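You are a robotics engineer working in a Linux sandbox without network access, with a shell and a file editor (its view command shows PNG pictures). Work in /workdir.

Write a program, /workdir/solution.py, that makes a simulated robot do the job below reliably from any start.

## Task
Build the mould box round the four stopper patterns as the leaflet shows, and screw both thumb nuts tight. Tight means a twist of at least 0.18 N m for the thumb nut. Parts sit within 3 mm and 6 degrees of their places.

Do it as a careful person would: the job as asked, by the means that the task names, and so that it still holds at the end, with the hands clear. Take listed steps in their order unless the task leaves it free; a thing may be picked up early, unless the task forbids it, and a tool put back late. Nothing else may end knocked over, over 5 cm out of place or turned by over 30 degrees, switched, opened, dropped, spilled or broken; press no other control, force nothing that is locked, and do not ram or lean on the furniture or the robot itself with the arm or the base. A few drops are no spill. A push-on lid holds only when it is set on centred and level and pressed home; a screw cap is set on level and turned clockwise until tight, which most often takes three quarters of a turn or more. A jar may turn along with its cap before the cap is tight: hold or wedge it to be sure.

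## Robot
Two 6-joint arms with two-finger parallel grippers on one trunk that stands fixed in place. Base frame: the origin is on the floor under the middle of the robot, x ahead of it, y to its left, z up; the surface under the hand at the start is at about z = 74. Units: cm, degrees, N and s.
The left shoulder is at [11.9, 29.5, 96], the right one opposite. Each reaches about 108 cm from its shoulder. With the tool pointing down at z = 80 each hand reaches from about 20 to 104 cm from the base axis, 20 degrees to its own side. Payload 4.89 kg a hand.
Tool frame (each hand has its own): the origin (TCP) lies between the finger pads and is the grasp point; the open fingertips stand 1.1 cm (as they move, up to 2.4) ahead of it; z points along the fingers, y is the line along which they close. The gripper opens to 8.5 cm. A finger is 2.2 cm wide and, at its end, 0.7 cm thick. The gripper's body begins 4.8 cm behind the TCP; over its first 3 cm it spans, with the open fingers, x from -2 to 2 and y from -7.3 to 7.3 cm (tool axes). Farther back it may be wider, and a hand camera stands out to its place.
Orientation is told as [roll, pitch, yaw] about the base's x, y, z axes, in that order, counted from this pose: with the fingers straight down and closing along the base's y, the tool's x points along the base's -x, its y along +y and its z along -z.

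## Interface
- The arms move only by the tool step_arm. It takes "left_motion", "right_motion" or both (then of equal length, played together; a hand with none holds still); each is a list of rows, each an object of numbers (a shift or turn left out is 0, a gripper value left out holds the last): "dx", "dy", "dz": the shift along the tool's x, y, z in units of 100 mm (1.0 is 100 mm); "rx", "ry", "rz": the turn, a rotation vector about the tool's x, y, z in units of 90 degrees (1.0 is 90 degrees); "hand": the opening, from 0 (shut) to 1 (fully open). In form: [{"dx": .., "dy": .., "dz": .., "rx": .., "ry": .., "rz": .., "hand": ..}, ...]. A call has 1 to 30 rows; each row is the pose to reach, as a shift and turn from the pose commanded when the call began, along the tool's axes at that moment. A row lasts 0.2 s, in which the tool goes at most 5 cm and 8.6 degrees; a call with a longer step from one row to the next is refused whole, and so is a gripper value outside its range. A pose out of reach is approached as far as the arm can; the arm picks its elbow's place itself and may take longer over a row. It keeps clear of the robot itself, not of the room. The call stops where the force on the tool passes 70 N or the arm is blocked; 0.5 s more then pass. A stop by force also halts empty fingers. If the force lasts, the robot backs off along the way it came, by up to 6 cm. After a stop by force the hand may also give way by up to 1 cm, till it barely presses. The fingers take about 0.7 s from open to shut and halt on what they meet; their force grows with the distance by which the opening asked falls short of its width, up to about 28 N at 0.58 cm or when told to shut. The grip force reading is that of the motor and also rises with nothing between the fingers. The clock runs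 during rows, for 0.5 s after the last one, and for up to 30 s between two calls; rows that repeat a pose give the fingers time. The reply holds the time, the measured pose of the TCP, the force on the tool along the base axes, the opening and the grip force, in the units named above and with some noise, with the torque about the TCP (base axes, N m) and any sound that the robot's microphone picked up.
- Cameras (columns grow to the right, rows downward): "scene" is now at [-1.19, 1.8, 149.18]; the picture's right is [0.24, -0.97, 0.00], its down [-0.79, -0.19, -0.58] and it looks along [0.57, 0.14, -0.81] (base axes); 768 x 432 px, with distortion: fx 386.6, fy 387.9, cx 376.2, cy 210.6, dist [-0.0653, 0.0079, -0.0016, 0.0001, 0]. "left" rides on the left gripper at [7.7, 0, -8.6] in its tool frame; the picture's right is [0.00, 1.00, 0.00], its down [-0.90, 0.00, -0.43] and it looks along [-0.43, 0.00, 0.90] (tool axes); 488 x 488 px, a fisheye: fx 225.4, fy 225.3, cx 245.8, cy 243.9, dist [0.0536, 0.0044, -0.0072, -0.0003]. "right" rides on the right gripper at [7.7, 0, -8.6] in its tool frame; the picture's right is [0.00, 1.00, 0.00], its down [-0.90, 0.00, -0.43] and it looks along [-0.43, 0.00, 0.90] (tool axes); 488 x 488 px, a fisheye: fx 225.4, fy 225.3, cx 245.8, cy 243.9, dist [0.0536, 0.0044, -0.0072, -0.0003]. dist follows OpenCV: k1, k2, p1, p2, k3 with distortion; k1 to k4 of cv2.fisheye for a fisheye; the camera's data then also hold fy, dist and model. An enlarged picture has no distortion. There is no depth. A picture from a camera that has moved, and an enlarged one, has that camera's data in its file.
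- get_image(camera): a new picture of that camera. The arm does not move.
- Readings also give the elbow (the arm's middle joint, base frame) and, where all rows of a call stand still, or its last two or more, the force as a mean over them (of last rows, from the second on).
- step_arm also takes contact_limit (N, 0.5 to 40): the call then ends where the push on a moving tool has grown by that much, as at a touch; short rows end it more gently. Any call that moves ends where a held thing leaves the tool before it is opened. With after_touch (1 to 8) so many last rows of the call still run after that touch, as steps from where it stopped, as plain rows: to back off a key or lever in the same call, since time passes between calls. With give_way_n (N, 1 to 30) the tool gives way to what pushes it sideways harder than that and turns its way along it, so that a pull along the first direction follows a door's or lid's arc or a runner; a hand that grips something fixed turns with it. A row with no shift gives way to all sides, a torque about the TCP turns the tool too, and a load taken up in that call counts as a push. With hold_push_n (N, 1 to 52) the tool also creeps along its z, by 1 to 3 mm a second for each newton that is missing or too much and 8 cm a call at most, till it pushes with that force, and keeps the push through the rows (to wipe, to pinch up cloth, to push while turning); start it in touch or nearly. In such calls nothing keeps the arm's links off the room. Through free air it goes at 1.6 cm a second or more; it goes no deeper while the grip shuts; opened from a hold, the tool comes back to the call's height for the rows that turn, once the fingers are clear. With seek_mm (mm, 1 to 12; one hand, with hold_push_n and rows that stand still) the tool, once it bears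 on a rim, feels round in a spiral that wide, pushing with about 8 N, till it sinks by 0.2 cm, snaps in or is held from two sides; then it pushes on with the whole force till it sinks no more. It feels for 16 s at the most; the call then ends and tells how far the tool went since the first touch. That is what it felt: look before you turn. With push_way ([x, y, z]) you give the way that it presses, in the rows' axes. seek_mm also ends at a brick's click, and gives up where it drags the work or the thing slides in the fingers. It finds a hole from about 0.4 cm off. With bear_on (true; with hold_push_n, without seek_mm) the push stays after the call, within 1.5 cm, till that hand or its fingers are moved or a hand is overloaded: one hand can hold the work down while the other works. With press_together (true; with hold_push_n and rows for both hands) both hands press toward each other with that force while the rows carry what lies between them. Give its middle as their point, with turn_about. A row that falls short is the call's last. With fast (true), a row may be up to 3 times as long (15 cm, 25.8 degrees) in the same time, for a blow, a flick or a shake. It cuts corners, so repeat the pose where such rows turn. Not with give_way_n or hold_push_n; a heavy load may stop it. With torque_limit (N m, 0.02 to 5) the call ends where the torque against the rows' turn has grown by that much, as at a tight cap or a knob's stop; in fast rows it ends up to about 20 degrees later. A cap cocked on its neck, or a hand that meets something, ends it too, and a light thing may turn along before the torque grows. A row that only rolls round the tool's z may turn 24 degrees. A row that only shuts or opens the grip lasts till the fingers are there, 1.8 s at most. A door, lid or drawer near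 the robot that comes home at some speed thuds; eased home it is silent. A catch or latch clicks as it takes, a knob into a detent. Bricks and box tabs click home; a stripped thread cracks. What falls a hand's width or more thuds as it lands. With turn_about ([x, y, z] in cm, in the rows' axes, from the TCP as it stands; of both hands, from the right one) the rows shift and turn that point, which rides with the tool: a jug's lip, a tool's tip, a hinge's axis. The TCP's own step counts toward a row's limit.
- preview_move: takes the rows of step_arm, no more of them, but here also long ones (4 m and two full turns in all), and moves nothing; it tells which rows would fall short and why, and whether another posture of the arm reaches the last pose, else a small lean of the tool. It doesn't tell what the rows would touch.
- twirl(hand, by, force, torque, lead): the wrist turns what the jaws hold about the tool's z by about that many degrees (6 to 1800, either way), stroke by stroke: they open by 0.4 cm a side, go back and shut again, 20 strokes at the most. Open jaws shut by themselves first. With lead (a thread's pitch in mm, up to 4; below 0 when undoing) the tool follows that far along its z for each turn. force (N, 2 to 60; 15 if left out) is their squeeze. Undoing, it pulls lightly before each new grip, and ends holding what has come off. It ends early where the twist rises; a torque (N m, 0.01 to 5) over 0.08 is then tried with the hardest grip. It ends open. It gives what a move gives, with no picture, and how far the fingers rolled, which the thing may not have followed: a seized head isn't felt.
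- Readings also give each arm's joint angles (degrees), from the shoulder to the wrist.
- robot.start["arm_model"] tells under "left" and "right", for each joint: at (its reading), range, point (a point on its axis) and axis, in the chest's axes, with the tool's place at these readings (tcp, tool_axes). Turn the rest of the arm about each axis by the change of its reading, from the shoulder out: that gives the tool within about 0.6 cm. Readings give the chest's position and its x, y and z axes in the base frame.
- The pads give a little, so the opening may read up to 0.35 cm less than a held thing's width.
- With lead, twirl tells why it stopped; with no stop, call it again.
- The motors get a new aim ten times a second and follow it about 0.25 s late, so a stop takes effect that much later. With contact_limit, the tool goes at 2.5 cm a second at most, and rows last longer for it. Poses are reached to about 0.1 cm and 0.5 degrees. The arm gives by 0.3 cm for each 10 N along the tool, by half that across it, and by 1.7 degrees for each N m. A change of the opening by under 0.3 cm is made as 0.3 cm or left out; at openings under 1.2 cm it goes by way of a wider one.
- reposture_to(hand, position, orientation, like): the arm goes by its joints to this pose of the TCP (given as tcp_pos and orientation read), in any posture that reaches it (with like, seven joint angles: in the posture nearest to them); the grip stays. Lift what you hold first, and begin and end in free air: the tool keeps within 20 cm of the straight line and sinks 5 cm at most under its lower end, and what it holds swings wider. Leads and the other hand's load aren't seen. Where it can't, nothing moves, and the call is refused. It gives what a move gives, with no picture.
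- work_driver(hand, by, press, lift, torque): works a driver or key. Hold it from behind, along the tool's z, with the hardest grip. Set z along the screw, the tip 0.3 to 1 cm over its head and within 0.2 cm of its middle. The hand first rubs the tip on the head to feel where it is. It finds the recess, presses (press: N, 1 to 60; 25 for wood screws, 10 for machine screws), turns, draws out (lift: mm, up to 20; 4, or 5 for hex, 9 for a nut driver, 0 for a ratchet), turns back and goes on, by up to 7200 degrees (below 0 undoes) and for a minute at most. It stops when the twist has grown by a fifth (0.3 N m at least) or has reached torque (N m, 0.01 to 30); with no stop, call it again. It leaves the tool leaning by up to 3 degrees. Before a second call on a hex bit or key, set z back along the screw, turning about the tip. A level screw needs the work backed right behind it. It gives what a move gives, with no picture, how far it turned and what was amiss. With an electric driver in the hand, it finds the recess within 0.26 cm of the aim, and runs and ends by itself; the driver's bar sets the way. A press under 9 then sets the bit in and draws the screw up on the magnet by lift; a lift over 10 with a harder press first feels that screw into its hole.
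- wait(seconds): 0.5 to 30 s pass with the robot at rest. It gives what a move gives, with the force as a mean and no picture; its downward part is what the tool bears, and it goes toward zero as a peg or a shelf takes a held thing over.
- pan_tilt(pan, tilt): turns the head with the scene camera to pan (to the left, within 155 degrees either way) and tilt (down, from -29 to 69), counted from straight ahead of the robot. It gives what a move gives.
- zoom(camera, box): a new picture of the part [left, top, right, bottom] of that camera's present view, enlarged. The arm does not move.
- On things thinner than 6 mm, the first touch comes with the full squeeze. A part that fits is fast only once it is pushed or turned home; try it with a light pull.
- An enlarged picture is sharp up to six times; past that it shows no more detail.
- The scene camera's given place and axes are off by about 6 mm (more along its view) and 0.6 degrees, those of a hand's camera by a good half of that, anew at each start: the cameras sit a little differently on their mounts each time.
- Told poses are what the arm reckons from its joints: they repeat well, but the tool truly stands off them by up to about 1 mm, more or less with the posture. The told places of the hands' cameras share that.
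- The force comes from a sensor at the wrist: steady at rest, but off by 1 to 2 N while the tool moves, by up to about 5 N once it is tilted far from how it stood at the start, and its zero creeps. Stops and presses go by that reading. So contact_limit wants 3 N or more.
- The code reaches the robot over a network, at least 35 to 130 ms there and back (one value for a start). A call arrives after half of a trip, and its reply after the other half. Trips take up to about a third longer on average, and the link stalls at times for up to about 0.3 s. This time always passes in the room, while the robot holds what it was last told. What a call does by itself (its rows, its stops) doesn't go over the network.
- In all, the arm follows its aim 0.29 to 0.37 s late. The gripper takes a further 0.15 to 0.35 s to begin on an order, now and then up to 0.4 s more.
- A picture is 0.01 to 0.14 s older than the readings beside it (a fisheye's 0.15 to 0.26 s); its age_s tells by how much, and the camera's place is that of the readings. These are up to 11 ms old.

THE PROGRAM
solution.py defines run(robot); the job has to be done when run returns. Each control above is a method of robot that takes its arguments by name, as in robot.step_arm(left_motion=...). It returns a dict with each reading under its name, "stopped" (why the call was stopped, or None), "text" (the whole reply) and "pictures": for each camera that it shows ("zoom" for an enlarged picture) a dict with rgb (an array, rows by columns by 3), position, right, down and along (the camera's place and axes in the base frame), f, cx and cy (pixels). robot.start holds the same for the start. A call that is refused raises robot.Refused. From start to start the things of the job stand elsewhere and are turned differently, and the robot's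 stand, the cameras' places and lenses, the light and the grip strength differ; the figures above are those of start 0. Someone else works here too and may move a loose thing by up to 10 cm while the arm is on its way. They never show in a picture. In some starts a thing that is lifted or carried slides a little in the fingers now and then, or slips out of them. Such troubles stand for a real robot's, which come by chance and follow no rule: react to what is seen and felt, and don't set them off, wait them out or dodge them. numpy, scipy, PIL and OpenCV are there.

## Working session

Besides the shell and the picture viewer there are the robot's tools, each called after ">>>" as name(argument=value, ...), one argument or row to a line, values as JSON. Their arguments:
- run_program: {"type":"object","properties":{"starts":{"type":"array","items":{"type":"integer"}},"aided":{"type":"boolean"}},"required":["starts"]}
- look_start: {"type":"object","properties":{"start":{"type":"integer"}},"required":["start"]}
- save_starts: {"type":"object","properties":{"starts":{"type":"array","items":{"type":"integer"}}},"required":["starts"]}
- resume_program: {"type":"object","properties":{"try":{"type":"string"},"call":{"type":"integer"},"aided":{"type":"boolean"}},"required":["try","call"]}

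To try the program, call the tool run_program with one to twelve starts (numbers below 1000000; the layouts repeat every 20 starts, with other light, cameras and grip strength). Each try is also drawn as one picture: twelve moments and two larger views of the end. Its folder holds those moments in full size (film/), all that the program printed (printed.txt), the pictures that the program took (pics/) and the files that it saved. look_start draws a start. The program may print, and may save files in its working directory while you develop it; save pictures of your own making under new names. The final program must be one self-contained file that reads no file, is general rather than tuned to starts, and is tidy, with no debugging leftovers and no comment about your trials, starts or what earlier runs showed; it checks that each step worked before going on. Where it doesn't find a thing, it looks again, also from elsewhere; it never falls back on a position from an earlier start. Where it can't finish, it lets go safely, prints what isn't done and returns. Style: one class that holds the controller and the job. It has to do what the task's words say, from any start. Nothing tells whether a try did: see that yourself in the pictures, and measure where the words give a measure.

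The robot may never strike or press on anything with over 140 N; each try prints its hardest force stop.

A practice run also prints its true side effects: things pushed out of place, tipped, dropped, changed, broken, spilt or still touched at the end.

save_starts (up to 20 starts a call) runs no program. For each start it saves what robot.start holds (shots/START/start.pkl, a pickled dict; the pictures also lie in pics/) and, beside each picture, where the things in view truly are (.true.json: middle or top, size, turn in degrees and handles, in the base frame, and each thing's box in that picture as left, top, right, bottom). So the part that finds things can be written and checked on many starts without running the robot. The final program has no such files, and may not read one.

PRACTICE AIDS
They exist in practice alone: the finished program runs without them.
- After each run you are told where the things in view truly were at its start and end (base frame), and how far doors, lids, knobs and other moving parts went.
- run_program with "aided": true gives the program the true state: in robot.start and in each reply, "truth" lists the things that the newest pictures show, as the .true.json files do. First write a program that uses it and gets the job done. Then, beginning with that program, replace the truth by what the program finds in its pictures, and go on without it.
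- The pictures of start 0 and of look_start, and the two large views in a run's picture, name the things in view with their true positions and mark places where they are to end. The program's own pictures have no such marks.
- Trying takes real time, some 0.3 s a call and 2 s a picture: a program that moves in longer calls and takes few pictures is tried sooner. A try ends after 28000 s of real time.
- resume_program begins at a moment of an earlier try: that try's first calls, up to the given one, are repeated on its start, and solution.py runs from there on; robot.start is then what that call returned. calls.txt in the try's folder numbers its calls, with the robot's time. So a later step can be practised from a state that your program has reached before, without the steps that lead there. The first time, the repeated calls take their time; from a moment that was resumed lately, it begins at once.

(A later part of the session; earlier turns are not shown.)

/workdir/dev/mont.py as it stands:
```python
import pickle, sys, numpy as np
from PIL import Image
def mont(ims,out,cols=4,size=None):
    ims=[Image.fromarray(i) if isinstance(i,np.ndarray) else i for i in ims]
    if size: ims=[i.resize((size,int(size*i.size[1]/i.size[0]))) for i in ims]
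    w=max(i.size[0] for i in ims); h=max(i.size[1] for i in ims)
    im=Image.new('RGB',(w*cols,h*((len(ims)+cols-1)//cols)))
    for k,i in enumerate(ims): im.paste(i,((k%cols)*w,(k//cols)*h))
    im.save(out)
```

```bash
cd /workdir && sed -n 390,746p src/b_job.py; cat src/dev.py; cat dev/x_drop.py
```

```text
        for seat in seats:
            parts = [part for part in self.parts if part.kind is seat.kind]
            plan = self.plan(seat, [part for part in parts if is_aloft(part.kind, part.pose)] or parts)
            if plan and plan.room > 0.4:
                return plan
            plans += [plan] if plan else []
        if not plans:
            raise LookupError(f"no {seats[0].kind.name} is within reach")
        return min(plans, key=lambda plan: plan.cost)

    def free_spot(self):
        """A pose for the held part on the bare table, as nearly upright as the grip allows.

        Both arms reach it easily, and there is room for the hand on either side of it."""
        kind, grip = self.held.kind, self.held.grip
        lean = np.degrees(np.arctan2(grip[2, 0], -grip[2, 2]))
        rest = turned(kind, (90, 0, 0) if self.held.edgewise else (0, 90 * np.sign(lean) * ((abs(lean) + 33) // 90), 0))
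        ranges, spots = relief(self.height, self.known_solids()), []
        points = self.hand_and_load(self.opening() + GAPE)
        for x, y in product(range(38, 76, 3), range(-30, 31, 3)):
            room = clearance(ranges, np.array([[x, y, TABLE]]))[0]
            for yaw in range(0, 360, 30) if room > 3.5 and np.hypot(x - 6, abs(y) + 42) < 88 else ():
                frame = on_table(kind, upright(x, y, 0, yaw) @ rest)
                tool = frame @ inverse(grip)
                if reachable(self.side, tool):
                    opposite = upright(x, y, 0, 180) @ pose((-x, -y, 0)) @ tool
                    spots.append((crowding(arm_clearance(ranges, self.side, tool, points) - 0.5) - min(room, 8) / 2
                                  + 0.3 * crowding(clearance(ranges, carry(opposite, points)).min() - 0.5)
                                  + strain(self.side, tool) + gap(tool, self.tool()) / 50, frame))
        if not spots:
            raise RuntimeError("there is no room on the table to set the part down")
        return min(spots, key=lambda spot: spot[0])[1]

    # ------------------------------------------------------------------ handling

    def approach(self, plan):
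        """Brings the open fingers just over a part, and gives the plan for gripping it as it is found."""
        def over(height):
            _, tool = gripping_pose(kind, part.pose, plan.grasp, plan.pinch)
            return drawn_back(tool, height - carry(tool, fingertips(plan.grasp.width + GAPE))[:, 2].min())

        kind, part = plan.part.kind, plan.part
        self.parts = [other for other in self.parts if other is not part]
        self.work, part.seat = part, None
        for _ in range(4):
            part.trail = middle_of(kind, part.pose)
            self.take_turn(plan.side)
            top = heights(kind, part.pose).max()
            self.travel(raised(over(top + 1), max(CLEAR_Z - top - 1, 1)), plan.grasp.width + GAPE)
            if self.measure(part):
                self.lower(over(top + 1), stride=1.0, rest=2)
                if self.measure(part):
                    return plan
            plan = self.plan(plan.seat, [part]) or plan
        raise LookupError(f"the {kind.name} did not stay in its place")

    def lower(self, goal, **options):
        """Goes to a pose through what should be free air."""
        if self.move(goal, contact_limit=6, **options):
            self.failed_grips.append(goal)
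            self.lift(2)
            raise RuntimeError(f"the {self.side} hand met something")

    def feel_ground(self, width):
        """Sets the open fingers so that their tips, which advance as they close to a width, end just off the ground."""
        tool = self.aim[self.side]
        if self.move(tool @ pose((0, 0, 1.0)), stride=0.08, contact_limit=4):
            tool = self.tool() @ pose((0, 0, tip_reach(self.opening()) - tip_reach(width) - 0.04))
        self.move(tool, stride=0.2, rest=2)

    def fetch(self, plan):
        """Picks up a part from just over it."""
        kind, grasp = plan.part.kind, plan.grasp
        frame, tool = gripping_pose(kind, plan.part.pose, grasp, plan.pinch)
        if np.linalg.norm((self.tool() - tool)[:3, 3]) > 2.5:
            self.lower(drawn_back(tool, 1.0), stride=0.5)
        self.lower(tool, stride=0.3, rest=2)
        if grasp.edgewise:
            self.feel_ground(grasp.width)
        self.set_opening(grasp.width - 1 if grasp.edgewise else 0)
        if abs(self.opening() - grasp.width) > 0.25:
            self.failed_grips.append(tool)
            self.release()
            raise LookupError(f"the fingers missed the {kind.name}")
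        grip = inverse(plan.pinch)
        grip[[0, 2], 3] = (inverse(self.tool()) @ frame)[[0, 2], 3]
        self.hold(grip, grasp.width, grasp.edgewise, askew=tilt_of(frame) > 1)
        if self.lift(3, contact_limit=20):
            self.release()
            raise RuntimeError(f"the {kind.name} is stuck")
        dev.lifted(self)  # DEV

    def release(self):
        """Opens the fingers a little and draws them off."""
        self.held = None
        self.set_opening(self.opening() + 0.8)
        self.lift(3)

    def hand_over(self):
        """Passes a flat part that is held by its edges to the other hand, which takes it by its faces."""
        kind, giver, taker = self.held.kind, self.side, other_side(self.side)
        tool, pinch = meeting(kind, giver, taker, self.held.grip)
        self.travel(tool)
        self.check_grip()
        held, frame = self.held, self.tool() @ self.held.grip
        self.side, self.held = taker, None
        try:
            self.travel(frame @ pinch @ pose((0, 0, -9)), kind.width + GAPE + 0.4)
            self.move(frame @ pinch @ pose((0, 0, -3)), stride=1.0, rest=1, contact_limit=6)
            if not self.move(frame @ pinch, stride=0.3, rest=2, contact_limit=5):
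                self.set_opening(0)
            if abs(self.opening() - kind.width) > 0.2:
                self.move(frame @ pinch @ pose((0, 0, -9)), stride=1.0, opening=kind.width + GAPE)
                raise RuntimeError(f"the {taker} hand missed the {kind.name}")
        except RuntimeError:
            self.take_turn(giver)
            self.held = held
            raise
        self.side = giver
        self.set_opening(kind.height + GAPE)
        self.move(self.aim[giver] @ pose((0, 0, -9)), stride=1.0)
        self.take_turn(taker)
        side_up = turned(kind, (180 * (pinch[2, 2] > 0), 0, 0))
        self.hold(inverse(pinch) @ side_up, kind.width, edgewise=False, askew=True)

    def touch_down(self):
        """Lowers the held part onto a free spot of the table. A flat part is pressed till it stands square."""
        kind, frame = self.held.kind, self.free_spot()
        self.travel(raised(frame, CLEAR_Z - TABLE) @ inverse(self.held.grip))
        self.check_grip()
        tool = frame @ inverse(self.held.grip)
        tool = raised(tool, max(TABLE - carry(tool, fingertips(self.opening()))[:, 2].min(), 0))
        if not self.move(raised(tool, 0.8), stride=1.0, contact_limit=6):
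            self.move(raised(tool, -0.8), stride=0.08, contact_limit=4)
        if kind.flat and not self.held.edgewise:
            self.press(15, rows=10)
            now = self.tool() @ self.held.grip
            self.held.grip, self.held.askew = inverse(self.tool()) @ upright(*now[:2, 3], TABLE, yaw_of(now)), False
            self.press(2)
            self.note_grip()
        return on_table(kind, pose((self.tool() @ self.held.grip)[:3, 3], frame[:3, :3]))

    def set_down(self):
        """Leaves the held part on the table."""
        self.work.pose = self.touch_down()
        self.release()
        self.parts.append(self.work)

    def deliver(self, seat, spot):
        """Takes the held part to its seat and puts it in, from a new look each time that it does not go."""
        def goal():
            return self.plate @ spot @ inverse(self.held.grip)

        def ready():
            if not self.measure_plate(seat):
                self.find_plate_again()
                return False
            self.check_grip()
            return not (self.held.askew and seat.kind in WALLS)

        for _ in range(4):
            if self.held.askew and seat.kind in WALLS:
                self.touch_down()
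            self.travel(raised(goal(), CLEAR_Z + 0.5 - TABLE - spot[2, 3]))
            if not ready():
                continue
            self.move(raised(goal(), self.tool()[2, 3] - goal()[2, 3]))
            self.lower(raised(goal(), seat.depth + 0.8), stride=1.0, rest=3)
            if not ready():
                continue
            self.work.seat = seat
            if seat.kind in WALLS:
                done = self.slide_in(seat, spot)
            else:
                self.move(raised(goal(), seat.depth + 0.5), stride=0.15, rest=1, contact_limit=6)
                done = self.screw_on(seat, goal()) if seat.kind is NUT else self.insert(seat, goal())
            if done:
                return
            self.lift(goal()[2, 3] + seat.depth + 1.5 - self.tool()[2, 3], stride=0.3, contact_limit=20)
            self.held.askew = True
        raise RuntimeError(f"the {seat.kind.name} did not go home")

    def short_of(self, goal):
        return self.tool()[2, 3] - goal[2, 3]

    def insert(self, seat, goal):
        """Lowers the held part onto its pin or into its hole, feeling for it if need be. Tells whether it is home."""
        if not self.move(raised(goal, max(seat.depth - 0.6, 0.3)), stride=0.1, contact_limit=5):
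            self.move(raised(goal, -0.6), stride=0.1, contact_limit=6)
        dev.log("touch: left", self.short_of(goal), "of", seat.depth)  # DEV
        force = 8 if seat.kind is DOME else 12
        if self.short_of(goal) > 0.35:
            self.press(force, rows=5, seek_mm=3)
            dev.log("sought: left", self.short_of(goal))  # DEV
        self.press(force)
        dev.log("pressed: left", self.short_of(goal), "off", (inverse(goal) @ self.tool())[:3, 3])  # DEV
        if self.short_of(goal) > 0.35:
            return False
        self.release()
        return True

    def slide_in(self, seat, spot):
        """Threads the held wall into its slots and slides it down. Tells whether it is home."""
        stations = [self.plate @ spot @ frame @ inverse(self.held.grip) for frame in threading(seat.kind, seat.depth)]
        goal, path = self.plate @ spot @ inverse(self.held.grip), []
        for start, end in zip([self.aim[self.side]] + stations, stations):
            path += between(self.side, start, end, stride=0.14) + [end] * 2
        if not self.follow(path, contact_limit=8) and not self.move(raised(goal, 0.5), stride=0.3, contact_limit=8):
            self.move(raised(goal, -0.6), stride=0.1, contact_limit=8)
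        dev.log("touch: left", self.short_of(goal), "of", seat.depth)  # DEV
        if self.short_of(goal) < 0.8:
            self.press(14)
            dev.log("pressed: left", self.short_of(goal), "off", (inverse(goal) @ self.tool())[:3, 3])  # DEV
        if self.short_of(goal) > 0.35:
            return False
        self.release()
        return True

    def twirl(self, by, torque):
        """Turns the nut between the fingers by an angle. Tells whether it held firm before that."""
        while by > 45:
            reply = self.robot.twirl(hand=self.side, by=min(by, 1800), force=15, torque=torque, lead=PITCH)
            dev.step(self, reply, 0, "twirl %d %.2f" % (by, torque), self.tool())  # DEV
            if self.take(reply):
                slipped_at = re.search(r"about ([\d.]+) N m", reply["stopped"])
                return float(slipped_at[1]) >= FIRM if slipped_at else "twist" in reply["stopped"]
            by -= max(float(reply["fingers rolled"]), 200)
        return False

    def screw_on(self, seat, goal):
        """Starts the held nut on its stud and runs it down close to the bar. Tells whether it caught."""
        self.move(raised(goal, seat.depth - 0.8), stride=0.08, contact_limit=4)
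        dev.log("touch: left", self.short_of(goal), "of", seat.depth)  # DEV
        if self.short_of(goal) > seat.depth - 0.05:
            self.press(8, rows=5, seek_mm=2)
        self.step([nudge((0, 0, 0, 0, 0, angle)) for angle in range(10, 121, 10)], hold_push_n=4)
        dev.log("turned: left", self.short_of(goal))  # DEV
        if self.short_of(goal) > seat.depth - 0.1:
            return False
        self.held = None
        self.twirl(RUN_DOWN, SNUG)
        dev.log("twirled: left", self.short_of(goal))  # DEV
        self.lift(3)
        return True

    def reach_nut(self, seat):
        """Puts the open fingers of the handier arm round a nut on its stud."""
        def tool():
            return raised(self.plate @ spot @ pinch_pose(NUT, 0), 0.1)

        options = {side: self.place_option(seat, side, PLUMB) for side in SIDES}
        self.take_turn(min(SIDES, key=lambda side: options[side][0] + 1.0 * (side != self.side)))
        spot = options[self.side][1]
        if spot is None:
            raise RuntimeError("a thumb nut is out of reach")
        for _ in range(3):
            self.travel(raised(tool(), 3), NUT.width + GAPE)
            if self.measure_plate(seat):
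                self.move(raised(tool(), 2), stride=0.5, rest=1)
                self.lower(tool(), stride=0.3, rest=2)
                return
            self.find_plate_again()
        raise LookupError("the base plate did not stay in its place")

    def tighten(self, seats):
        """Tightens the nuts by turns till neither gives any more."""
        held_firm, trouble = 0, "they kept turning"
        for seat in seats[::-1] * 4:
            try:
                self.reach_nut(seat)
                held_firm = held_firm + 1 if self.twirl(1800, TIGHT) else 0
                self.lift(3)
                self.inspect(seat)  # DEV
            except (RuntimeError, LookupError) as error:
                held_firm, trouble = 0, error
            if held_firm >= 3:
                self.tight = True
                return
        raise RuntimeError(f"the thumb nuts did not come tight: {trouble}")

    def install(self, seats):
        """Takes a part for one of the seats, and puts it in if the grip allows."""
        dev.log("=====", seats[0].kind.name, seats[0].pose[:2, 3])  # DEV
        plan = self.approach(self.choose(seats))
        self.fetch(plan)
        if plan.grasp.edgewise:
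            self.hand_over()
        if plan.spot is not None:
            self.deliver(plan.seat, plan.spot)

    def wind_up(self):
        """Sets the part in work down if it is still held, or else sees it in its seat or finds where it has got to."""
        part = self.work
        if self.held:
            self.set_down()
        elif part.seat and self.inspect(part.seat):
            part.seat.filled = True
        else:
            self.find_again(part.kind, part.trail, [part.pose])
        self.work = None

    def fill(self, seats):
        """Fills the seats of one step, starting over with a part whenever something goes wrong."""
        troubles = Counter()
        for _ in range(MOVES_PER_STEP):
            empty = [seat for seat in seats if not seat.filled]
            if not empty:
                return
            try:
                if self.work:
                    self.wind_up()
                elif any(part.kind is seat.kind for part, seat in product(self.parts, empty)):
                    self.install(empty)
                elif not self.find_again(empty[0].kind):
                    raise LookupError(f"no {empty[0].kind.name} was found")
            except (RuntimeError, LookupError) as trouble:
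                dev.log("TROUBLE", repr(trouble))  # DEV
                troubles[str(trouble)] += 1
                if troubles[str(trouble)] == REPEATS:
                    raise
        raise RuntimeError("too much went wrong in one step")

    def finish(self):
        """Lets go of what is still held, takes the hand clear and tells what is not done."""
        try:
            if self.held:
                self.touch_down()
                self.release()
            self.park()
        except (RuntimeError, LookupError, self.robot.Refused) as trouble:
            print(f"Could not clear away: {trouble}")
        missing = Counter(seat.kind.name for seat in self.seats if not seat.filled)
        if not self.seats:
            print("Not done: nothing has been built.")
        elif missing or not self.tight:
            print("Not done:", ", ".join([f"{count} x {name}" for name, count in missing.items()]
                                         + ["tightening the thumb nuts"] * (not self.tight)))
        else:
            print("The mould box is built and both thumb nuts are tight.")

    def run(self):
        try:
            self.survey()
            for seats in self.steps:
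                self.fill(seats)
                if seats[0].kind is NUT:
                    dev.log("===== tighten")  # DEV
                    self.tighten(seats)
        except (RuntimeError, LookupError, self.robot.Refused) as trouble:
            print(f"Stopped: {trouble}")
        self.finish()


def run(robot):
    dev.run(MouldBuilder, robot)  # DEV
    return  # DEV
    MouldBuilder(robot).run()


import os, pickle, time, traceback
class Dev:
    def __init__(s):
        s.f=None; s.n=0; s.calls=0; s.t0=time.time(); s.pics=[]; s.hook=None
    def fmt(s,a):
        if isinstance(a,np.ndarray): return np.array2string(a,precision=2,suppress_small=True,separator=',',max_line_width=200).replace(' ','')
        if isinstance(a,(float,np.floating)): return '%.2f'%a
        return str(a)
    def log(s,*a):
        if s.f is None: s.f=open('log.txt','w'); os.makedirs('ov',exist_ok=True); os.makedirs('raw',exist_ok=True)
        print(*[s.fmt(x) for x in a],file=s.f,flush=True)
    def step(s,b,r,n,options,aim):
        s.calls+=1; h=b.side; s.truth=r.get('truth',getattr(s,'truth',None))
        head=r['text'].split('time:')[0].strip().replace('\n',' ')
        s.log('   .',s.calls,h[0],'t%.0f'%r['time'],'n%d'%n,{k:v for k,v in options.items() if k!='push_way'} or '' if isinstance(options,dict) else options,np.array(r[h+'_tcp_pos'])+b.bias[h],np.array(r[h+'_orientation']),'e',np.array(r[h+'_tcp_pos'])+b.bias[h]-aim[:3,3],'F',np.array(r[h+'_ft_force']),'M',np.array(r[h+'_moment']),'w',r[h+'_gripper_width'],r[h+'_gripper_force'],'STOP '+str(r['stopped']).replace('the commanded pose is now the measured one','').replace('the force on the tool changed by as much as was asked','touch').split('; the commanded')[0] if r['stopped'] else '',('rolled %s'%r.get('fingers rolled')) if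 'twirl' in options else '', *[f'{k}={v}' for k,v in r.items() if 'sound' in k or 'heard' in k])
    def picture(s,b,view,picture):
        s.calls+=1; s.n+=1; view.n=s.n
        if s.f is None: s.log('start')
        cv2.imwrite('raw/%03d.jpg'%s.n,picture['rgb'][...,::-1],[cv2.IMWRITE_JPEG_QUALITY,96])
        s.pics.append(dict(n=s.n,call=s.calls,side=b.side,pic={k:v for k,v in picture.items() if k!='rgb'},tone=b.tone[b.side],opening=b.opening(),correction=b.correction[b.side]))
    def fit(s,b,tag,view,kind,before,after,quality,support):
        d=inverse(before)@after
        s.log('  fit',tag,'#%d'%view.n,kind.name,after[:3,3],'yaw',yaw_of(after),'d',d[:3,3],turn_vector(d),'q',float(quality),'sup',float(support))
        s.pics[-1].setdefault('fits',[]).append(dict(tag=tag,kind=kind.name,before=before,after=after,free=np.packbits(view.free>0)))
        s.overlay(tag,view,kind,after,quality,support)
    def overlay(s,tag,view,kind,after,quality,support):
        im=(255*(view.rgb/255.)**.75*(.6+.4*view.free[...,None])).astype(np.uint8)
        for u in project(view,carry(after,trace(view,kind,after)[0])):
            if 0<=u[0]<487 and 0<=u[1]<487: im[int(round(u[1])),int(round(u[0]))]=(0,255,255)
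        cv2.putText(im,'%d %s %s q%.2f s%.2f'%(view.n,tag,kind.name,quality,support),(4,16),0,.5,(255,255,0))
        cv2.imwrite('ov/%03d_%s.jpg'%(view.n,tag),im[...,::-1],[cv2.IMWRITE_JPEG_QUALITY,93])
    def survey(s,b):
        s.log('survey plate',b.plate[:2,3],yaw_of(b.plate),' '.join('%s%.2f(%.0f,%.0f)'%(p.kind.name[:3],getattr(p,'quality',0),*p.pose[:2,3]) for p in b.parts))
        im=cv2.applyColorMap(np.clip(b.height*8+(b.height>0)*30,0,255).astype(np.uint8),cv2.COLORMAP_TURBO); im[footprint(b.known_solids())]=255
        cv2.imwrite('ov/%03d_map.png'%s.n,im[::-1,::-1])
    def located(s,b,views,kind,frame,low,likely):
        s.log('located',kind.name,[v.n for v in views],*(['none'] if frame is None else [middle_of(kind,frame),'tilt',tilt_of(frame),'yaw',yaw_of(frame)]))
        s.pics[-1]['search']=dict(kind=kind.name,views=[v.n for v in views],free=[np.packbits(v.free>0) for v in views],frame=frame,low=np.packbits(low),likely=likely,plate=b.plate,built=b.built_solids(),loose=b.loose_solids())
        if frame is not None and len(views)<5:
            for v in views: s.overlay('loc',v,kind,frame,0,0)
        return frame
    def lifted(s,b):
        if s.hook: s.hook(b)
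    def run(s,cls,robot):
        b=cls(robot)
        try: (experiment(b) if 'experiment' in globals() else b.run())
        except Exception as e:
            s.log(traceback.format_exc()); print('EXC',repr(e))
        s.log('END filled',sum(x.filled for x in b.seats),'calls',s.calls,'real',time.time()-s.t0,'sim',b.now['time'])
        pickle.dump(s.pics,open('views.pkl','wb'))
dev=Dev()


import random
DROP_P={'locating dome':.35,'corner post':.35,'long wall':.6,'short wall':.6,'clamp bar':.8,'thumb nut':.6,'funnel':.9}
DROP_SEED=1
REPEATS=3
def experiment(b):
    rng=random.Random(int(1000*b.now['left_tcp_pos'][0]+b.now['right_tcp_pos'][1]*77)+DROP_SEED)
    st=SimpleNamespace(pending=None,last=-1)
    def hook(b):
        n=sum(x.filled for x in b.seats)
        if n!=st.last and tilt_of(b.work.pose)<5 and rng.random()<DROP_P.get(b.held.kind.name,.35): st.pending=rng.randint(0,17)
        st.last=n
    dev.hook=hook; orig=b.step
    def step(shifts,opening=None,**options):
        if st.pending is None or not b.held:
            st.pending=None; return orig(shifts,opening,**options)
        if st.pending>=len(shifts): st.pending=len(shifts)-1
        k=st.pending; st.pending=None
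        shifts=(shifts+[shifts[-1]]*2)[:min(k+2,30)]
        rows=[dict(zip(("dx","dy","dz","rx","ry","rz"),(step_of(s)/ROW_UNITS).tolist())) for s in shifts]
        rows[k]['hand']=(b.opening()+1.0)/8.5
        reply=dict(b.robot.step_arm(**{f"{b.side}_motion":rows})); reply['stopped']='left the tool (dev)'
        dev.log('DROP',b.held.kind.name,'row',k,b.tool()[:3,3],np.array(reply[b.side+'_tcp_pos']))
        dev.step(b,reply,len(rows),options,b.aim[b.side]@shifts[-1])
        return b.take(reply)
    b.step=step
    b.survey()
    for seats in b.steps:
        try:
            b.fill(seats)
            if seats[0].kind is NUT: dev.log("===== tighten"); b.tighten(seats)
        except (RuntimeError,LookupError) as e:
            dev.log('TROUBLE GIVEUP',repr(e)); print('gave up',e)
            if b.held:
                try: b.set_down()
                except Exception: b.held=None; b.set_opening(8)
            b.work=None
    b.finish()
```

```bash
cd /workdir; cat dev/rv.py; cat dev/t23.py; cat dev/t24.py; cat dev/sum.sh; nproc; free -g
```

```text
import sys,pickle,time,glob,json; sys.path[:0]=['src','dev']
from a_core import *
import a_core
from mont import mont
np.set_printoptions(precision=2,suppress=True,linewidth=200)
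KINDS={k.name:k for k in LOOSE_KINDS+[PLATE]}
import os
RECAL=pickle.load(open('dev/recal.pkl','rb')) if os.path.exists('dev/recal.pkl') else {}
def records(run):
    d=sorted(glob.glob(f'runs/{run}*'))[0]; R={r['n']:r for r in pickle.load(open(d+'/views.pkl','rb'))}
    for r in R.values(): r['dir']=d
    return R
def view(R,n,last=True):
    r=R[n]; rgb=cv2.imread(r['dir']+'/raw/%03d.jpg'%n)[...,::-1].copy()
    corr=[q for q in R.values() if q['side']==r['side']][-1]['correction'] if last else r['correction']
    corr=RECAL.get((r['dir'],r['side']),corr)
    v=make_view({**r['pic'],'rgb':rgb},r['tone'],r['opening'],corr); v.n=n; v.side=r['side']; v.fits=r.get('fits',[]); return v
def draw(v,kind,T,im=None,col=(0,255,255)):
    im=(255*(v.rgb/255.)**.75).astype(np.uint8) if im is None else im
    p,n,o=trace(v,kind,T)
    for u in project(v,carry(T,p)):
        if 0<=u[0]<im.shape[1]-1 and 0<=u[1]<im.shape[0]-1: im[int(round(u[1])),int(round(u[0]))]=col
    return im
def classes(v):
    out=np.zeros(v.rgb.shape,np.float32)
    for c,col in dict(table=(90,60,40),white=(255,255,255),black=(255,0,255),red=(255,0,0),green=(0,255,0),blue=(0,0,255),yellow=(255,255,0),orange=(255,128,0)).items():
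        s=colour_score(v,c)[...,None]; out=out*(1-s)+s*np.array(col)
    return (out*(0.3+0.7*v.free[...,None])).astype(np.uint8)
class _D:
    verbose=False
    def log(s,*a):
        if s.verbose: print(*[np.round(x,2) if isinstance(x,(float,np.ndarray)) else x for x in a])
a_core.dev=_D()
KINDS.update({k.name:k for k in WALLS})
def survey_of(run):
    R=records(run); V=[view(R,n) for n in range(1,25)]
    d=R[1]['dir']; l=[x for x in open(d+'/log.txt') if x.startswith('survey')][0].split()
    x,y=eval(l[2]); return R,V,upright(x,y,74,float(l[3]))
def search_of(run,n):
    R=records(run+'/' if False else run); s=R[n]['search']; V=[view(R,m) for m in s['views']]
    for v,f in zip(V,s['free']): v.raw_free=v.free; v.free=np.unpackbits(f)[:v.free.size].reshape(v.free.shape).astype(np.float32)
    low=np.unpackbits(s['low'])[:len(MAP_X)*len(MAP_Y)].reshape(len(MAP_X),-1)>0
    return V,KINDS[s['kind']],low,s
def crop(v,point,r,im=None,size=300):
    im=(255*(v.rgb/255.)**.75).astype(np.uint8) if im is None else im
    c=project(v,np.array(point,float)); h=r*v.focal/max(carry(v.sight,np.array(point,float))[2],4)
    k=size/(2*h); return cv2.warpAffine(im,np.array([[k,0,size/2-k*c[0]],[0,k,size/2-k*c[1]]]),(size,size),flags=cv2.INTER_CUBIC)
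def show(ims,cols=4,size=300):
    from PIL import Image
    mont([Image.fromarray(i) for i in ims],'view/a.png',cols=cols,size=size)
from rv import *
import sys
for run,ns,kind in [('012_start0',range(145,153),None),('012_start9',range(156,160),None),('012_start2',range(99,107),None),('012_start4',range(264,272),None)]:
    R=records(run)
    for n in ns:
        s=R[n].get('search')
        if not s: continue
        V=[view(R,m) for m in s['views']]
        for v,f in zip(V,s['free']): v.free=np.unpackbits(f)[:v.free.size].reshape(v.free.shape).astype(np.float32)
        k=KINDS[s['kind']]; a_core.dev.verbose=True; t=time.time()
        print(run,n,k.name,'old',None if s['frame'] is None else middle_of(k,s['frame']))
        f=locate(V,k,np.ones((len(MAP_X),len(MAP_Y)),bool),[])
        print('  ->',None if f is None else middle_of(k,f),round(time.time()-t,1))
from rv import *
ims=[]
for a in sys.argv[1:]:
    run,n,p=a.split(':'); p=eval(p)
    V,k,low,s=search_of(run,int(n))
    for v in V[:4] if len(V)==4 else nearest_views(V,p):
        im=(255*(v.rgb/255.)**.75*(.6+.4*v.free[...,None])).astype(np.uint8)
        sc=colour_score(v,k.colour)*v.free
        cs,_=cv2.findContours((sc>.5).astype(np.uint8),cv2.RETR_LIST,cv2.CHAIN_APPROX_NONE)
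        c=crop(v,p,max(7,k.size+3),im); m=crop(v,p,max(7,k.size+3),sc)>.5
        c[(m^ndimage.binary_erosion(m))]=(255,0,255); ims.append(c)
show(ims)
#!/bin/bash
# per-seat summary, only seats with something of note
for r in /workdir/runs/$1*; do echo "## $(basename $r) $(grep END $r/log.txt | cut -c1-60)"; python - $r/log.txt "$2" <<'P'
import sys,re
t=open(sys.argv[1]).read(); full=sys.argv[2]=='all'
for sec in t.split('===== ')[1:]:
    L=sec.split('\n'); out=[]
    for l in L[1:]:
        if l.startswith('touch'): out.append('t'+l.split()[2])
        elif l.startswith('sought'): out.append('SEEK'+l.split()[2])
        elif l.startswith('pressed'): out.append('p'+l.split()[2])
        elif l.startswith(('turned','twirled')): out.append(l[:2]+l.split()[2])
        elif l.startswith('SLIDE'): out.append('SLIDE'+l[6:])
        elif l.startswith('TROUBLE'): out.append('TROUBLE '+re.sub(r'.*Error\(','',l[8:])[-48:])
        elif l.startswith('located'): w=l.split(']',1)[1]; out.append('LOC'+w)
        elif l.startswith('plate again'): out.append('PLATE'+l[11:])
        elif l.startswith('plan'):
            m=re.search(r'(left|right) (\S+) pitch (\S+) slant (\S+) edge (\S+) steps (\S+) room (\S+) cost (\S+) direct (\S+)',l)
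            if m[4]!='0' or m[9]=='False' or float(m[7])<.5: out.append(f'PLAN({m[1][0]} {m[2]} p{float(m[3]):.0f} s{m[4]} {"edge " if m[5]=="True" else ""}room{m[7]} {m[9][0]})')
        elif 'fit seated' in l:
            m=re.search(r' d (\S+) .* sup (\S+)',l)
            if full or float(m[2])<.7 or max(abs(float(x)) for x in m[1][1:-1].split(','))>.2: out.append(f'SEAT{m[1]}{m[2]}')
        elif 'twirl ' in l and L[0].startswith('tighten'): m=re.search(r'twirl (\S+) (\S+) \S+,(\S+)\].*?(STOP .*)? ?rolled (\S+)',l); out.append(f'[{m[1]} {m[2]} z{m[3]} r{m[5]} {(m[4] or "")[5:]}]'.replace('the twist at the wrist rose to the torque asked for','TQ'))
        elif 'heard' in l: out.append(l[l.index('heard'):])
        elif 'Error' in l and not l.startswith(' '): out.append('EXC '+l)
    s=' '.join(out)
    if full or re.search('[A-Z]{3}|heard|tu',s): print(' ',L[0][:9],s)
P
done
2
               total        used        free      shared  buff/cache   available
Mem:               3           0           3           0           0           3
Swap:              0           0           0
```

```bash
cd /workdir && ls runs | tr '\n' ' '; echo; ls runs/013_start1; grep -h "twirl" runs/013_start*/log.txt | sed 's/\[[^]]*\]//g' | cut -c1-260 | head -60
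```

```text
002_start0 003_start0 004_start0 005_start0 006_start0 007_start20 007_start21 007_start25 007_start29 007_start30 007_start32 007_start35 007_start36 009_start0 010_start2 010_start3 010_start4 010_start6 011_start11 011_start3 011_start7 011_start8 012_start0 012_start10 012_start15 012_start17 012_start2 012_start4 012_start5 012_start9 013_start1 013_start11 013_start12 013_start13 013_start14 013_start16 013_start18 013_start19 013_start3 013_start6 013_start7 013_start8 
calls.txt
film
film.png
log.txt
ov
pics
printed.txt
raw
solution.py
views.pkl
   . 1338 r t2262 n0 twirl 1850 0.06   e  F  M  w 4.10 0.10  rolled 930.0
   . 1339 r t2327 n0 twirl 920 0.06   e  F  M  w 4.10 0.00  rolled 900.0
twirled: left -0.13
   . 1359 r t2550 n0 twirl 1850 0.06   e  F  M  w 4.15 0.00  rolled 930.0
   . 1360 r t2618 n0 twirl 920 0.06   e  F  M  w 4.15 0.10  rolled 900.0
twirled: left 0.08
   . 1410 l t2781 n0 twirl 1850 0.06   e  F  M  w 4.15 0.10  rolled 930.0
   . 1411 l t2848 n0 twirl 920 0.06   e  F  M  w 4.12 0.00  rolled 900.0
twirled: left 0.09
   . 1419 l t2892 n0 twirl 1800 0.26   e  F  M  w 4.15 0.00 STOP the twist at the wrist rose to the torque asked for rolled 216.0
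   . 1427 l t2932 n0 twirl 1800 0.26   e  F  M  w 4.15 0.10 STOP the twist at the wrist rose to the torque asked for rolled 230.0
   . 1435 l t2956 n0 twirl 1800 0.26   e  F  M  w 4.15 0.00 STOP the twist at the wrist rose to the torque asked for rolled 0.0
   . 1058 r t2057 n0 twirl 1850 0.06   e  F  M  w 4.18 0.00  rolled 920.0
   . 1059 r t2123 n0 twirl 930 0.06   e  F  M  w 4.18 0.10  rolled 900.0
twirled: left 0.21
   . 1081 r t2226 n0 twirl 1850 0.06   e  F  M  w 4.10 0.10  rolled 761.0
   . 1082 r t2296 n0 twirl 1089 0.06   e  F  M  w 4.10 0.10  rolled 900.0
   . 1083 r t2326 n0 twirl 189 0.06   e  F  M  w 4.18 0.00  rolled 189.0
twirled: left 0.21
   . 1091 r t2364 n0 twirl 1800 0.26   e  F  M  w 4.18 0.10 STOP the twist at the wrist rose to the torque asked for rolled 179.0
   . 1099 r t2444 n0 twirl 1800 0.26   e  F  M  w 4.21 0.00  rolled 1040.0
   . 1100 r t2495 n0 twirl 760 0.26   e  F  M  w 4.18 0.20 STOP the twist at the wrist rose to the torque asked for rolled 500.0
   . 1110 r t2524 n0 twirl 1800 0.26   e  F  M  w 4.18 0.00 STOP the twist at the wrist rose to the torque asked for rolled 0.0
   . 1330 r t2416 n0 twirl 1850 0.06   e  F  M  w 4.20 0.00 STOP the twist at the wrist rose to the torque asked for rolled 930.0
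twirled: left 0.18
   . 1352 r t2517 n0 twirl 1850 0.06   e  F  M  w 4.20 0.10  rolled 920.0
   . 1353 r t2583 n0 twirl 930 0.06   e  F  M  w 4.20 0.20  rolled 900.0
twirled: left 0.10
   . 1361 r t2624 n0 twirl 1800 0.26   e  F  M  w 4.15 0.00 STOP the twist at the wrist rose to the torque asked for rolled 214.0
   . 1369 r t2700 n0 twirl 1800 0.26   e  F  M  w 4.15 0.00  rolled 1060.0
   . 1370 r t2762 n0 twirl 740 0.26   e  F  M  w 4.12 0.00 STOP the twist at the wrist rose to the torque asked for rolled 467.0
   . 1378 r t2786 n0 twirl 1800 0.26   e  F  M  w 4.25 0.00 STOP the twist at the wrist rose to the torque asked for rolled 16.0
   . 1080 r t1947 n0 twirl 1850 0.06   e  F  M  w 4.08 0.10  rolled 930.0
   . 1081 r t2015 n0 twirl 920 0.06   e  F  M  w 4.13 0.00  rolled 900.0
twirled: left -0.00
   . 1103 r t2114 n0 twirl 1850 0.06   e  F  M  w 4.08 0.00  rolled 940.0
   . 1104 r t2178 n0 twirl 910 0.06   e  F  M  w 4.13 0.00  rolled 900.0
twirled: left 0.04
   . 1113 l t2223 n0 twirl 1800 0.26   e  F  M  w 4.13 0.00 STOP the twist at the wrist rose to the torque asked for rolled 187.0
   . 1121 l t2300 n0 twirl 1800 0.26   e  F  M  w 4.13 0.10  rolled 1050.0
   . 1122 l t2349 n0 twirl 750 0.26   e  F  M  w 4.13 0.00 STOP the twist at the wrist rose to the torque asked for rolled 478.0
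   . 1134 l t2377 n0 twirl 1800 0.26   e  F  M  w 4.13 0.10 STOP the twist at the wrist rose to the torque asked for rolled 0.0
   . 1300 r t2210 n0 twirl 1850 0.06   e  F  M  w 4.12 0.10  rolled 930.0
   . 1301 r t2282 n0 twirl 920 0.06   e  F  M  w 4.12 0.10  rolled 721.0
   . 1302 r t2311 n0 twirl 199 0.06   e  F  M  w 4.12 0.10  rolled 199.0
twirled: left 0.29
   . 1324 r t2410 n0 twirl 1850 0.06   e  F  M  w 4.16 0.00  rolled 920.0
   . 1325 r t2476 n0 twirl 930 0.06   e  F  M  w 4.16 0.10  rolled 900.0
twirled: left 0.15
   . 1333 r t2516 n0 twirl 1800 0.26   e  F  M  w 4.25 0.20 STOP the twist at the wrist rose to the torque asked for rolled 214.0
   . 1341 r t2552 n0 twirl 1800 0.26   e  F  M  w 4.25 0.00 STOP the twist at the wrist rose to the torque asked for rolled 152.0
   . 1349 r t2576 n0 twirl 1800 0.26   e  F  M  w 4.19 0.00 STOP the twist at the wrist rose to the torque asked for rolled 0.0
   . 960 r t1785 n0 twirl 1850 0.06   e  F  M  w 4.12 0.10  rolled 920.0
   . 961 r t1853 n0 twirl 930 0.06   e  F  M  w 4.12 0.00  rolled 900.0
twirled: left 0.31
   . 984 l t1960 n0 twirl 1850 0.06   e  F  M  w 4.12 0.10  rolled 920.0
   . 985 l t2030 n0 twirl 930 0.06   e  F  M  w 4.12 0.00  rolled 900.0
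twirled: left 0.14
   . 993 l t2072 n0 twirl 1800 0.26   e  F  M  w 4.24 0.00 STOP the twist at the wrist rose to the torque asked for rolled 263.0
   . 1001 l t2119 n0 twirl 1800 0.26   e  F  M  w 4.16 0.10 STOP the twist at the wrist rose to the torque asked for rolled 231.0
```

```bash
cd /workdir && cat dev/slips.py; python dev/slips.py | cut -c1-200; cat dev/drops.py | head -40; cat dev/ed.py; cat dev/t25.py
```

```text
import sys,re,glob
for r in sorted(glob.glob('runs/0[01]*_start*')):
    try: L=open(r+'/log.txt').read().split('\n')
    except: continue
    S=[l for l in L if l.startswith('   . ') or l.startswith('=====')]
    kind=''
    for i,l in enumerate(S):
        if l.startswith('====='): kind=l[6:].split(' [')[0]; continue
        if 'left the tool' in l and '(dev)' not in l:
            # back to the closing call
            j=i
            def f(l):
                m=re.search(r' t(\d+) n(\d+) .*?(\[[-\d.,]+\]) \[.*? w (\S+) (\S+)',l); return int(m[1]),int(m[2]),eval(m[3]),float(m[4]),float(m[5])
            while j>0 and not (S[j].startswith('   .') and f(S[j])[1]==1 and f(S[j])[4]>5): j-=1
            try:
                t0=f(S[j]); out=[f(x) for x in S[j+1:i+1] if x.startswith('   .')]
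                d=((out[-1][2][0]-t0[2][0])**2+(out[-1][2][1]-t0[2][1])**2)**.5
                print(r[5:],kind[:10],'calls',len(out),'dt',out[-1][0]-t0[0],[(o[0]-t0[0],o[1]) for o in out][:4],'dz %.1f dxy %.1f'%(out[-1][2][2]-t0[2][2],d))
            except Exception as e: print(r,kind,e)
009_start0 faceted pa calls 2 dt 4 [(2, 6), (4, 17)] dz 11.6 dxy 9.5
010_start2 drum patte calls 2 dt 4 [(2, 6), (4, 17)] dz 11.5 dxy 8.5
011_start3 thumb nut calls 2 dt 3 [(2, 6), (3, 16)] dz 14.4 dxy 2.9
011_start8 corner pos calls 1 dt 2 [(2, 6)] dz 3.0 dxy 0.1
012_start0 long wall calls 2 dt 4 [(2, 6), (4, 26)] dz 11.0 dxy 6.9
012_start15 short wall calls 2 dt 4 [(2, 6), (4, 12)] dz 11.7 dxy 9.3
012_start2 drum patte calls 2 dt 5 [(2, 6), (5, 17)] dz 12.2 dxy 37.0
012_start2 locating d calls 2 dt 6 [(2, 6), (6, 18)] dz 12.0 dxy 33.6
runs/012_start4 long wall list index out of range
012_start9 long wall calls 1 dt 2 [(2, 6)] dz 3.0 dxy 0.1
013_start1 locating d calls 2 dt 4 [(2, 6), (4, 16)] dz 11.8 dxy 20.9
013_start1 locating d calls 2 dt 4 [(2, 6), (4, 12)] dz 11.9 dxy 14.1
013_start1 thumb nut calls 2 dt 4 [(2, 6), (4, 19)] dz 11.7 dxy 18.1
013_start1 thumb nut calls 2 dt 3 [(2, 6), (3, 16)] dz 11.5 dxy 11.6
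013_start11 thumb nut calls 2 dt 4 [(2, 6), (4, 22)] dz 11.7 dxy 21.6
013_start13 corner pos calls 1 dt 2 [(2, 6)] dz 3.0 dxy 0.0
013_start13 clamp bar calls 5 dt 12 [(2, 5), (4, 3), (7, 11), (10, 19)] dz -4.3 dxy 0.2
013_start13 thumb nut calls 2 dt 5 [(2, 6), (5, 13)] dz 11.4 dxy 7.2
013_start19 long wall calls 1 dt 1 [(1, 6)] dz 1.0 dxy 0.0
013_start3 thumb nut calls 1 dt 2 [(2, 6)] dz 3.0 dxy 0.1
013_start8 corner pos calls 2 dt 4 [(2, 6), (4, 22)] dz 11.5 dxy 16.2
import sys,re,glob
runs=sorted([r for a in sys.argv[1:] if not a.startswith('-') for r in glob.glob(f'runs/{a}')],key=lambda r:(r[:8],int(r.split('start')[1])))
kinds=[a[1:] for a in sys.argv[1:] if a.startswith('-')]
short=lambda s:re.sub(r'(\.\d)\d',r'\1',s)
for r in runs:
    L=open(r+'/log.txt').read().split('\n'); out=[]; cur=None; kind=''; call=0; lastplan=None
    for l in L:
        if l.startswith('   . '): call=int(l.split()[1])
        if l.startswith('====='): kind=l[6:].split(' [')[0]
        if l.startswith('DROP') or (l.startswith('TROUBLE') and cur is None and 'GIVEUP' not in l):
            cur=[kind,f'c{call}']; out.append(cur)
            if l.startswith('DROP'): cur.append('DROP'); skip=True; continue
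            skip=False
        if cur is None: continue
        if l.startswith('TROUBLE'):
            if skip: skip=False; continue
            m=re.search(r"Error\(.(.*).\)",l)[1]
            cur.append('GIVEUP' if 'GIVEUP' in l else f'!{call}:'+re.sub(r'the (\w+ )?(pattern|dome|post|wall|bar|nut|funnel)|the ','',m).strip()[:22])
            if 'GIVEUP' in l: cur=None
        elif l.startswith('located'):
            m=re.search(r'\[(\d+),.*?(\d+)\] (none|(\S+) tilt (\S+) yaw (\S+))',l)
            cur.append(f'#{m[2]}'+('none' if m[3]=='none' else short(m[4])+f't{float(m[5]):.0f}'))
        elif l.startswith('plan'):
            m=re.search(r'(left|right) (\S+) pitch (\S+) slant (\S+) edge (\S+) steps (\S+) room (\S+) cost (\S+) direct (\S+)',l)
            p=f'P({m[1][0]} p{float(m[3]):.0f} s{m[4]}{" edge" if m[5]=="True" else ""} r{float(m[7]):.1f}{" D" if m[9]=="True" else ""})'
            if p!=cur[-1]: cur.append(p)
        elif l.startswith('SLIDE'): cur.append('SLIDE')
        elif 'fit seated' in l and float(l.split()[-1])>.6: cur.append('OK'); cur=None
    print('##',r[5:])
    for c in out:
        if not kinds or any(k in c[0] for k in kinds): print('  ',' '.join(c)[:int(__import__('os').environ.get('W',420))])
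class Ed:
    def __init__(s,p): s.p=p; s.s=open(p).read()
    def rep(s,a,b,n=1):
        assert s.s.count(a)==n,(a,s.s.count(a)); s.s=s.s.replace(a,b); return s
    def between(s,a,b,new):
        i=s.s.index(a); j=s.s.index(b,i); s.s=s.s[:i]+new+s.s[j:]; return s
    def save(s): open(s.p,'w').write(s.s)
import re,glob,collections
import numpy as np
out=collections.defaultdict(list)
for r in sorted(glob.glob('runs/013*')):
    rests=[]; prev=None; seen=set()
    for l in open(r+'/log.txt'):
        if l.startswith('   rest'):
            m=re.search(r'(\[.*\]) tilt (\S+) .* q (\S+) sup (\S+)',l); rests.append((eval(m[1]),float(m[2]),float(m[3]),float(m[4])))
        elif l.startswith('located'):
            m=re.search(r'located (.*?) \[(\d+),.*?(\d+)\] (none|(\S+) tilt (\S+))',l)
            if m[4]!='none':
                p=eval(m[5]); w=[x for x in rests if x[0]==p]; w=max(w,key=lambda x:x[2]+x[3])
                stage='far' if prev is None else 'near'
                key=(stage,round(p[0]/3),round(p[1]/3))
                if key not in seen: out[m[1].split()[-1],stage].append(f"{w[2]:.2f}/{w[3]:.2f}"[1:].replace('/0','/')+('F' if p[0]>97 or abs(p[1])>46 and not(p[1]>0 and p[0]<80) or p[0]<25 else ''))
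                seen.add(key); prev=p if prev is None else None
            else: prev=None
            rests=[]
for k in sorted(out): print(k,' '.join(sorted(out[k],key=lambda s:float(s.split('/')[1].rstrip('F')))))
```

```bash
cd /workdir && W=230 python dev/drops.py '013*' -wall
```

```text
## 013_start1
   long wall c829 DROP #290none #314none P(l p-0 s0 r3.2 D) OK
   long wall c989 !989:no long wall was found #378none !1041:no long wall was found #402none !1093:no long wall was found GIVEUP
## 013_start3
   long wall c493 DROP #184[60.1,27.6,74.3]t93 #188[60.1,27.6,74.2]t90 P(l p-0 s0 r1.1 D) OK
   long wall c565 DROP #209[91.9,-50.0,74.2]t90 #213none #237none P(l p0 s0 edge r-0.1 D) P(l p-0 s0 r3.2 D) P(l p0 s0 r3.2 D) P(l p-0 s0 r3.2 D) !712:did not go home P(l p0 s0 edge r-0.1 D) P(l p-0 s0 r5.7 D) P(l p-0 s0 r4.9 D) P(l 
   long wall c774 !774:left hand met somethin #292[60.1,27.6,74.3]t90 #296[60.1,27.5,74.5]t95 P(l p0 s0 edge r-0.1 D) !797:left hand met somethin #302[60.1,27.6,74.3]t90 #306[60.1,27.6,74.3]t90 P(l p0 s0 edge r-0.1 D) !818:left hand 
## 013_start6
   long wall c659 DROP #246none #270[22.,-50.1,75.7]t51 #274none P(l p-0 s0 r2.4 D) SLIDE !794:did not go home SLIDE P(l p-0 s0 r4.5 D) SLIDE !870:did not go home P(l p-0 s0 r4.5 D) SLIDE SLIDE !932:did not go home GIVEUP
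## 013_start7
   long wall c453 DROP #169[55.5,18.9,75.9]t64 #173[55.5,18.9,75.9]t116 P(l p-0 s0 r1.1 D) !523:did not go home P(l p-0 s0 r3.5 D) !535:is not where it was #205[76.9,-6.0,74.3]t92 #209[76.9,-6.0,74.1]t91 P(l p0 s0 edge r1.1 D) !563:f
## 013_start8
   long wall c463 DROP #176[92.6,-59.3,74.5]t90 #180none #204none P(l p-0 s0 r3.2 D) OK
   long wall c566 DROP #219[98.5,-31.3,75.3]t80 #223none #247[21.5,-57.3,75.9]t70 #251none #275none !695:no long wall was found #299none !747:no long wall was found #323none !799:no long wall was found GIVEUP
## 013_start11
   long wall c1011 !1011:right hand met somethi #396[77.2,9.8,76.3]t88 #400[77.2,9.7,76.3]t88 P(r p0 s0 edge r0.1 D) !1038:fingers missed #406[77.5,9.7,76.3]t87 #410[77.5,9.6,76.3]t88 P(l p0 s0 edge r0.3 D) !1062:left hand met someth
## 013_start12
   long wall c480 DROP #192[86.6,-48.3,74.4]t77 #196none #220none P(l p-0 s0 r2.4 D) SLIDE !617:did not go home SLIDE P(l p-0 s0 r5.8 D) SLIDE !701:did not go home P(l p-0 s0 r5.8 D) !787:did not go home GIVEUP
## 013_start13
   long wall c771 DROP #314[65.0,33.8,78.7]t0 #318[65.0,33.8,78.7]t0 P(l p-0 s0 r3.5 D) OK
   short wall c823 DROP #333[66.2,19.2,75.5]t78 #337[66.2,19.2,75.6]t101 P(l p-0 s0 r3.2 D) OK
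   short wall c875 !875:fingers missed #351[66.3,19.1,75.5]t78 #355[66.3,19.1,75.5]t79 P(l p0 s0 edge r0.3 D) !903:fingers missed #361[66.3,19.,75.5]t100 #365[66.3,18.9,75.5]t78 P(l p0 s0 edge r0.3 D) !931:fingers missed GIVEUP
## 013_start14
   long wall c669 DROP #259[54.0,28.3,77.7]t51 #263[54.0,28.3,77.6]t52 P(l p0 s0 edge r-0.1 D) P(l p0 s0 r1.6 D) SLIDE OK
   long wall c718 DROP #278[91.3,-52.4,75.3]t86 #282none #306[57.1,26.6,78.6]t7 #310[61.2,18.6,75.9]t94 P(l p0 s0 edge r-0.1 D) P(l p0 s0 edge r0.3 D) !889:did not go home P(l p0 s0 edge r-0.1 D) P(l p-0 s0 r6.2 D) !900:is not where 
## 013_start16
   long wall c552 DROP #206[68.,19.8,76.1]t90 #210[67.9,19.8,76.0]t91 P(l p0 s0 edge r0.3 D) P(l p0 s0 r2.1 D) SLIDE !642:did not go home P(l p0 s0 edge r0.3 D) P(l p-0 s0 r4.4 D) SLIDE SLIDE !725:did not go home P(l p0 s0 edge r0.3 
## 013_start18
   long wall c812 DROP #334[100.4,-57.4,75.5]t92 #338none #362none #386none !933:no long wall was found #410none !985:no long wall was found #434none !1037:no long wall was found GIVEUP
## 013_start19
   long wall c475 DROP #180[45.1,54.7,74.3]t85 #184[45.1,54.8,74.2]t89 P(l p0 s0 r1.1 D) OK
   long wall c577 !577:left hand met somethin #216[45.1,54.8,74.2]t91 #220[45.1,54.8,74.1]t90 P(l p0 s0 edge r-0.1 D) !604:slipped out of fingers #227none #251[44.7,55.0,74.3]t89 #255[44.6,55.0,74.1]t90 P(l p0 s0 edge r-0.1 D) SLIDE 
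```

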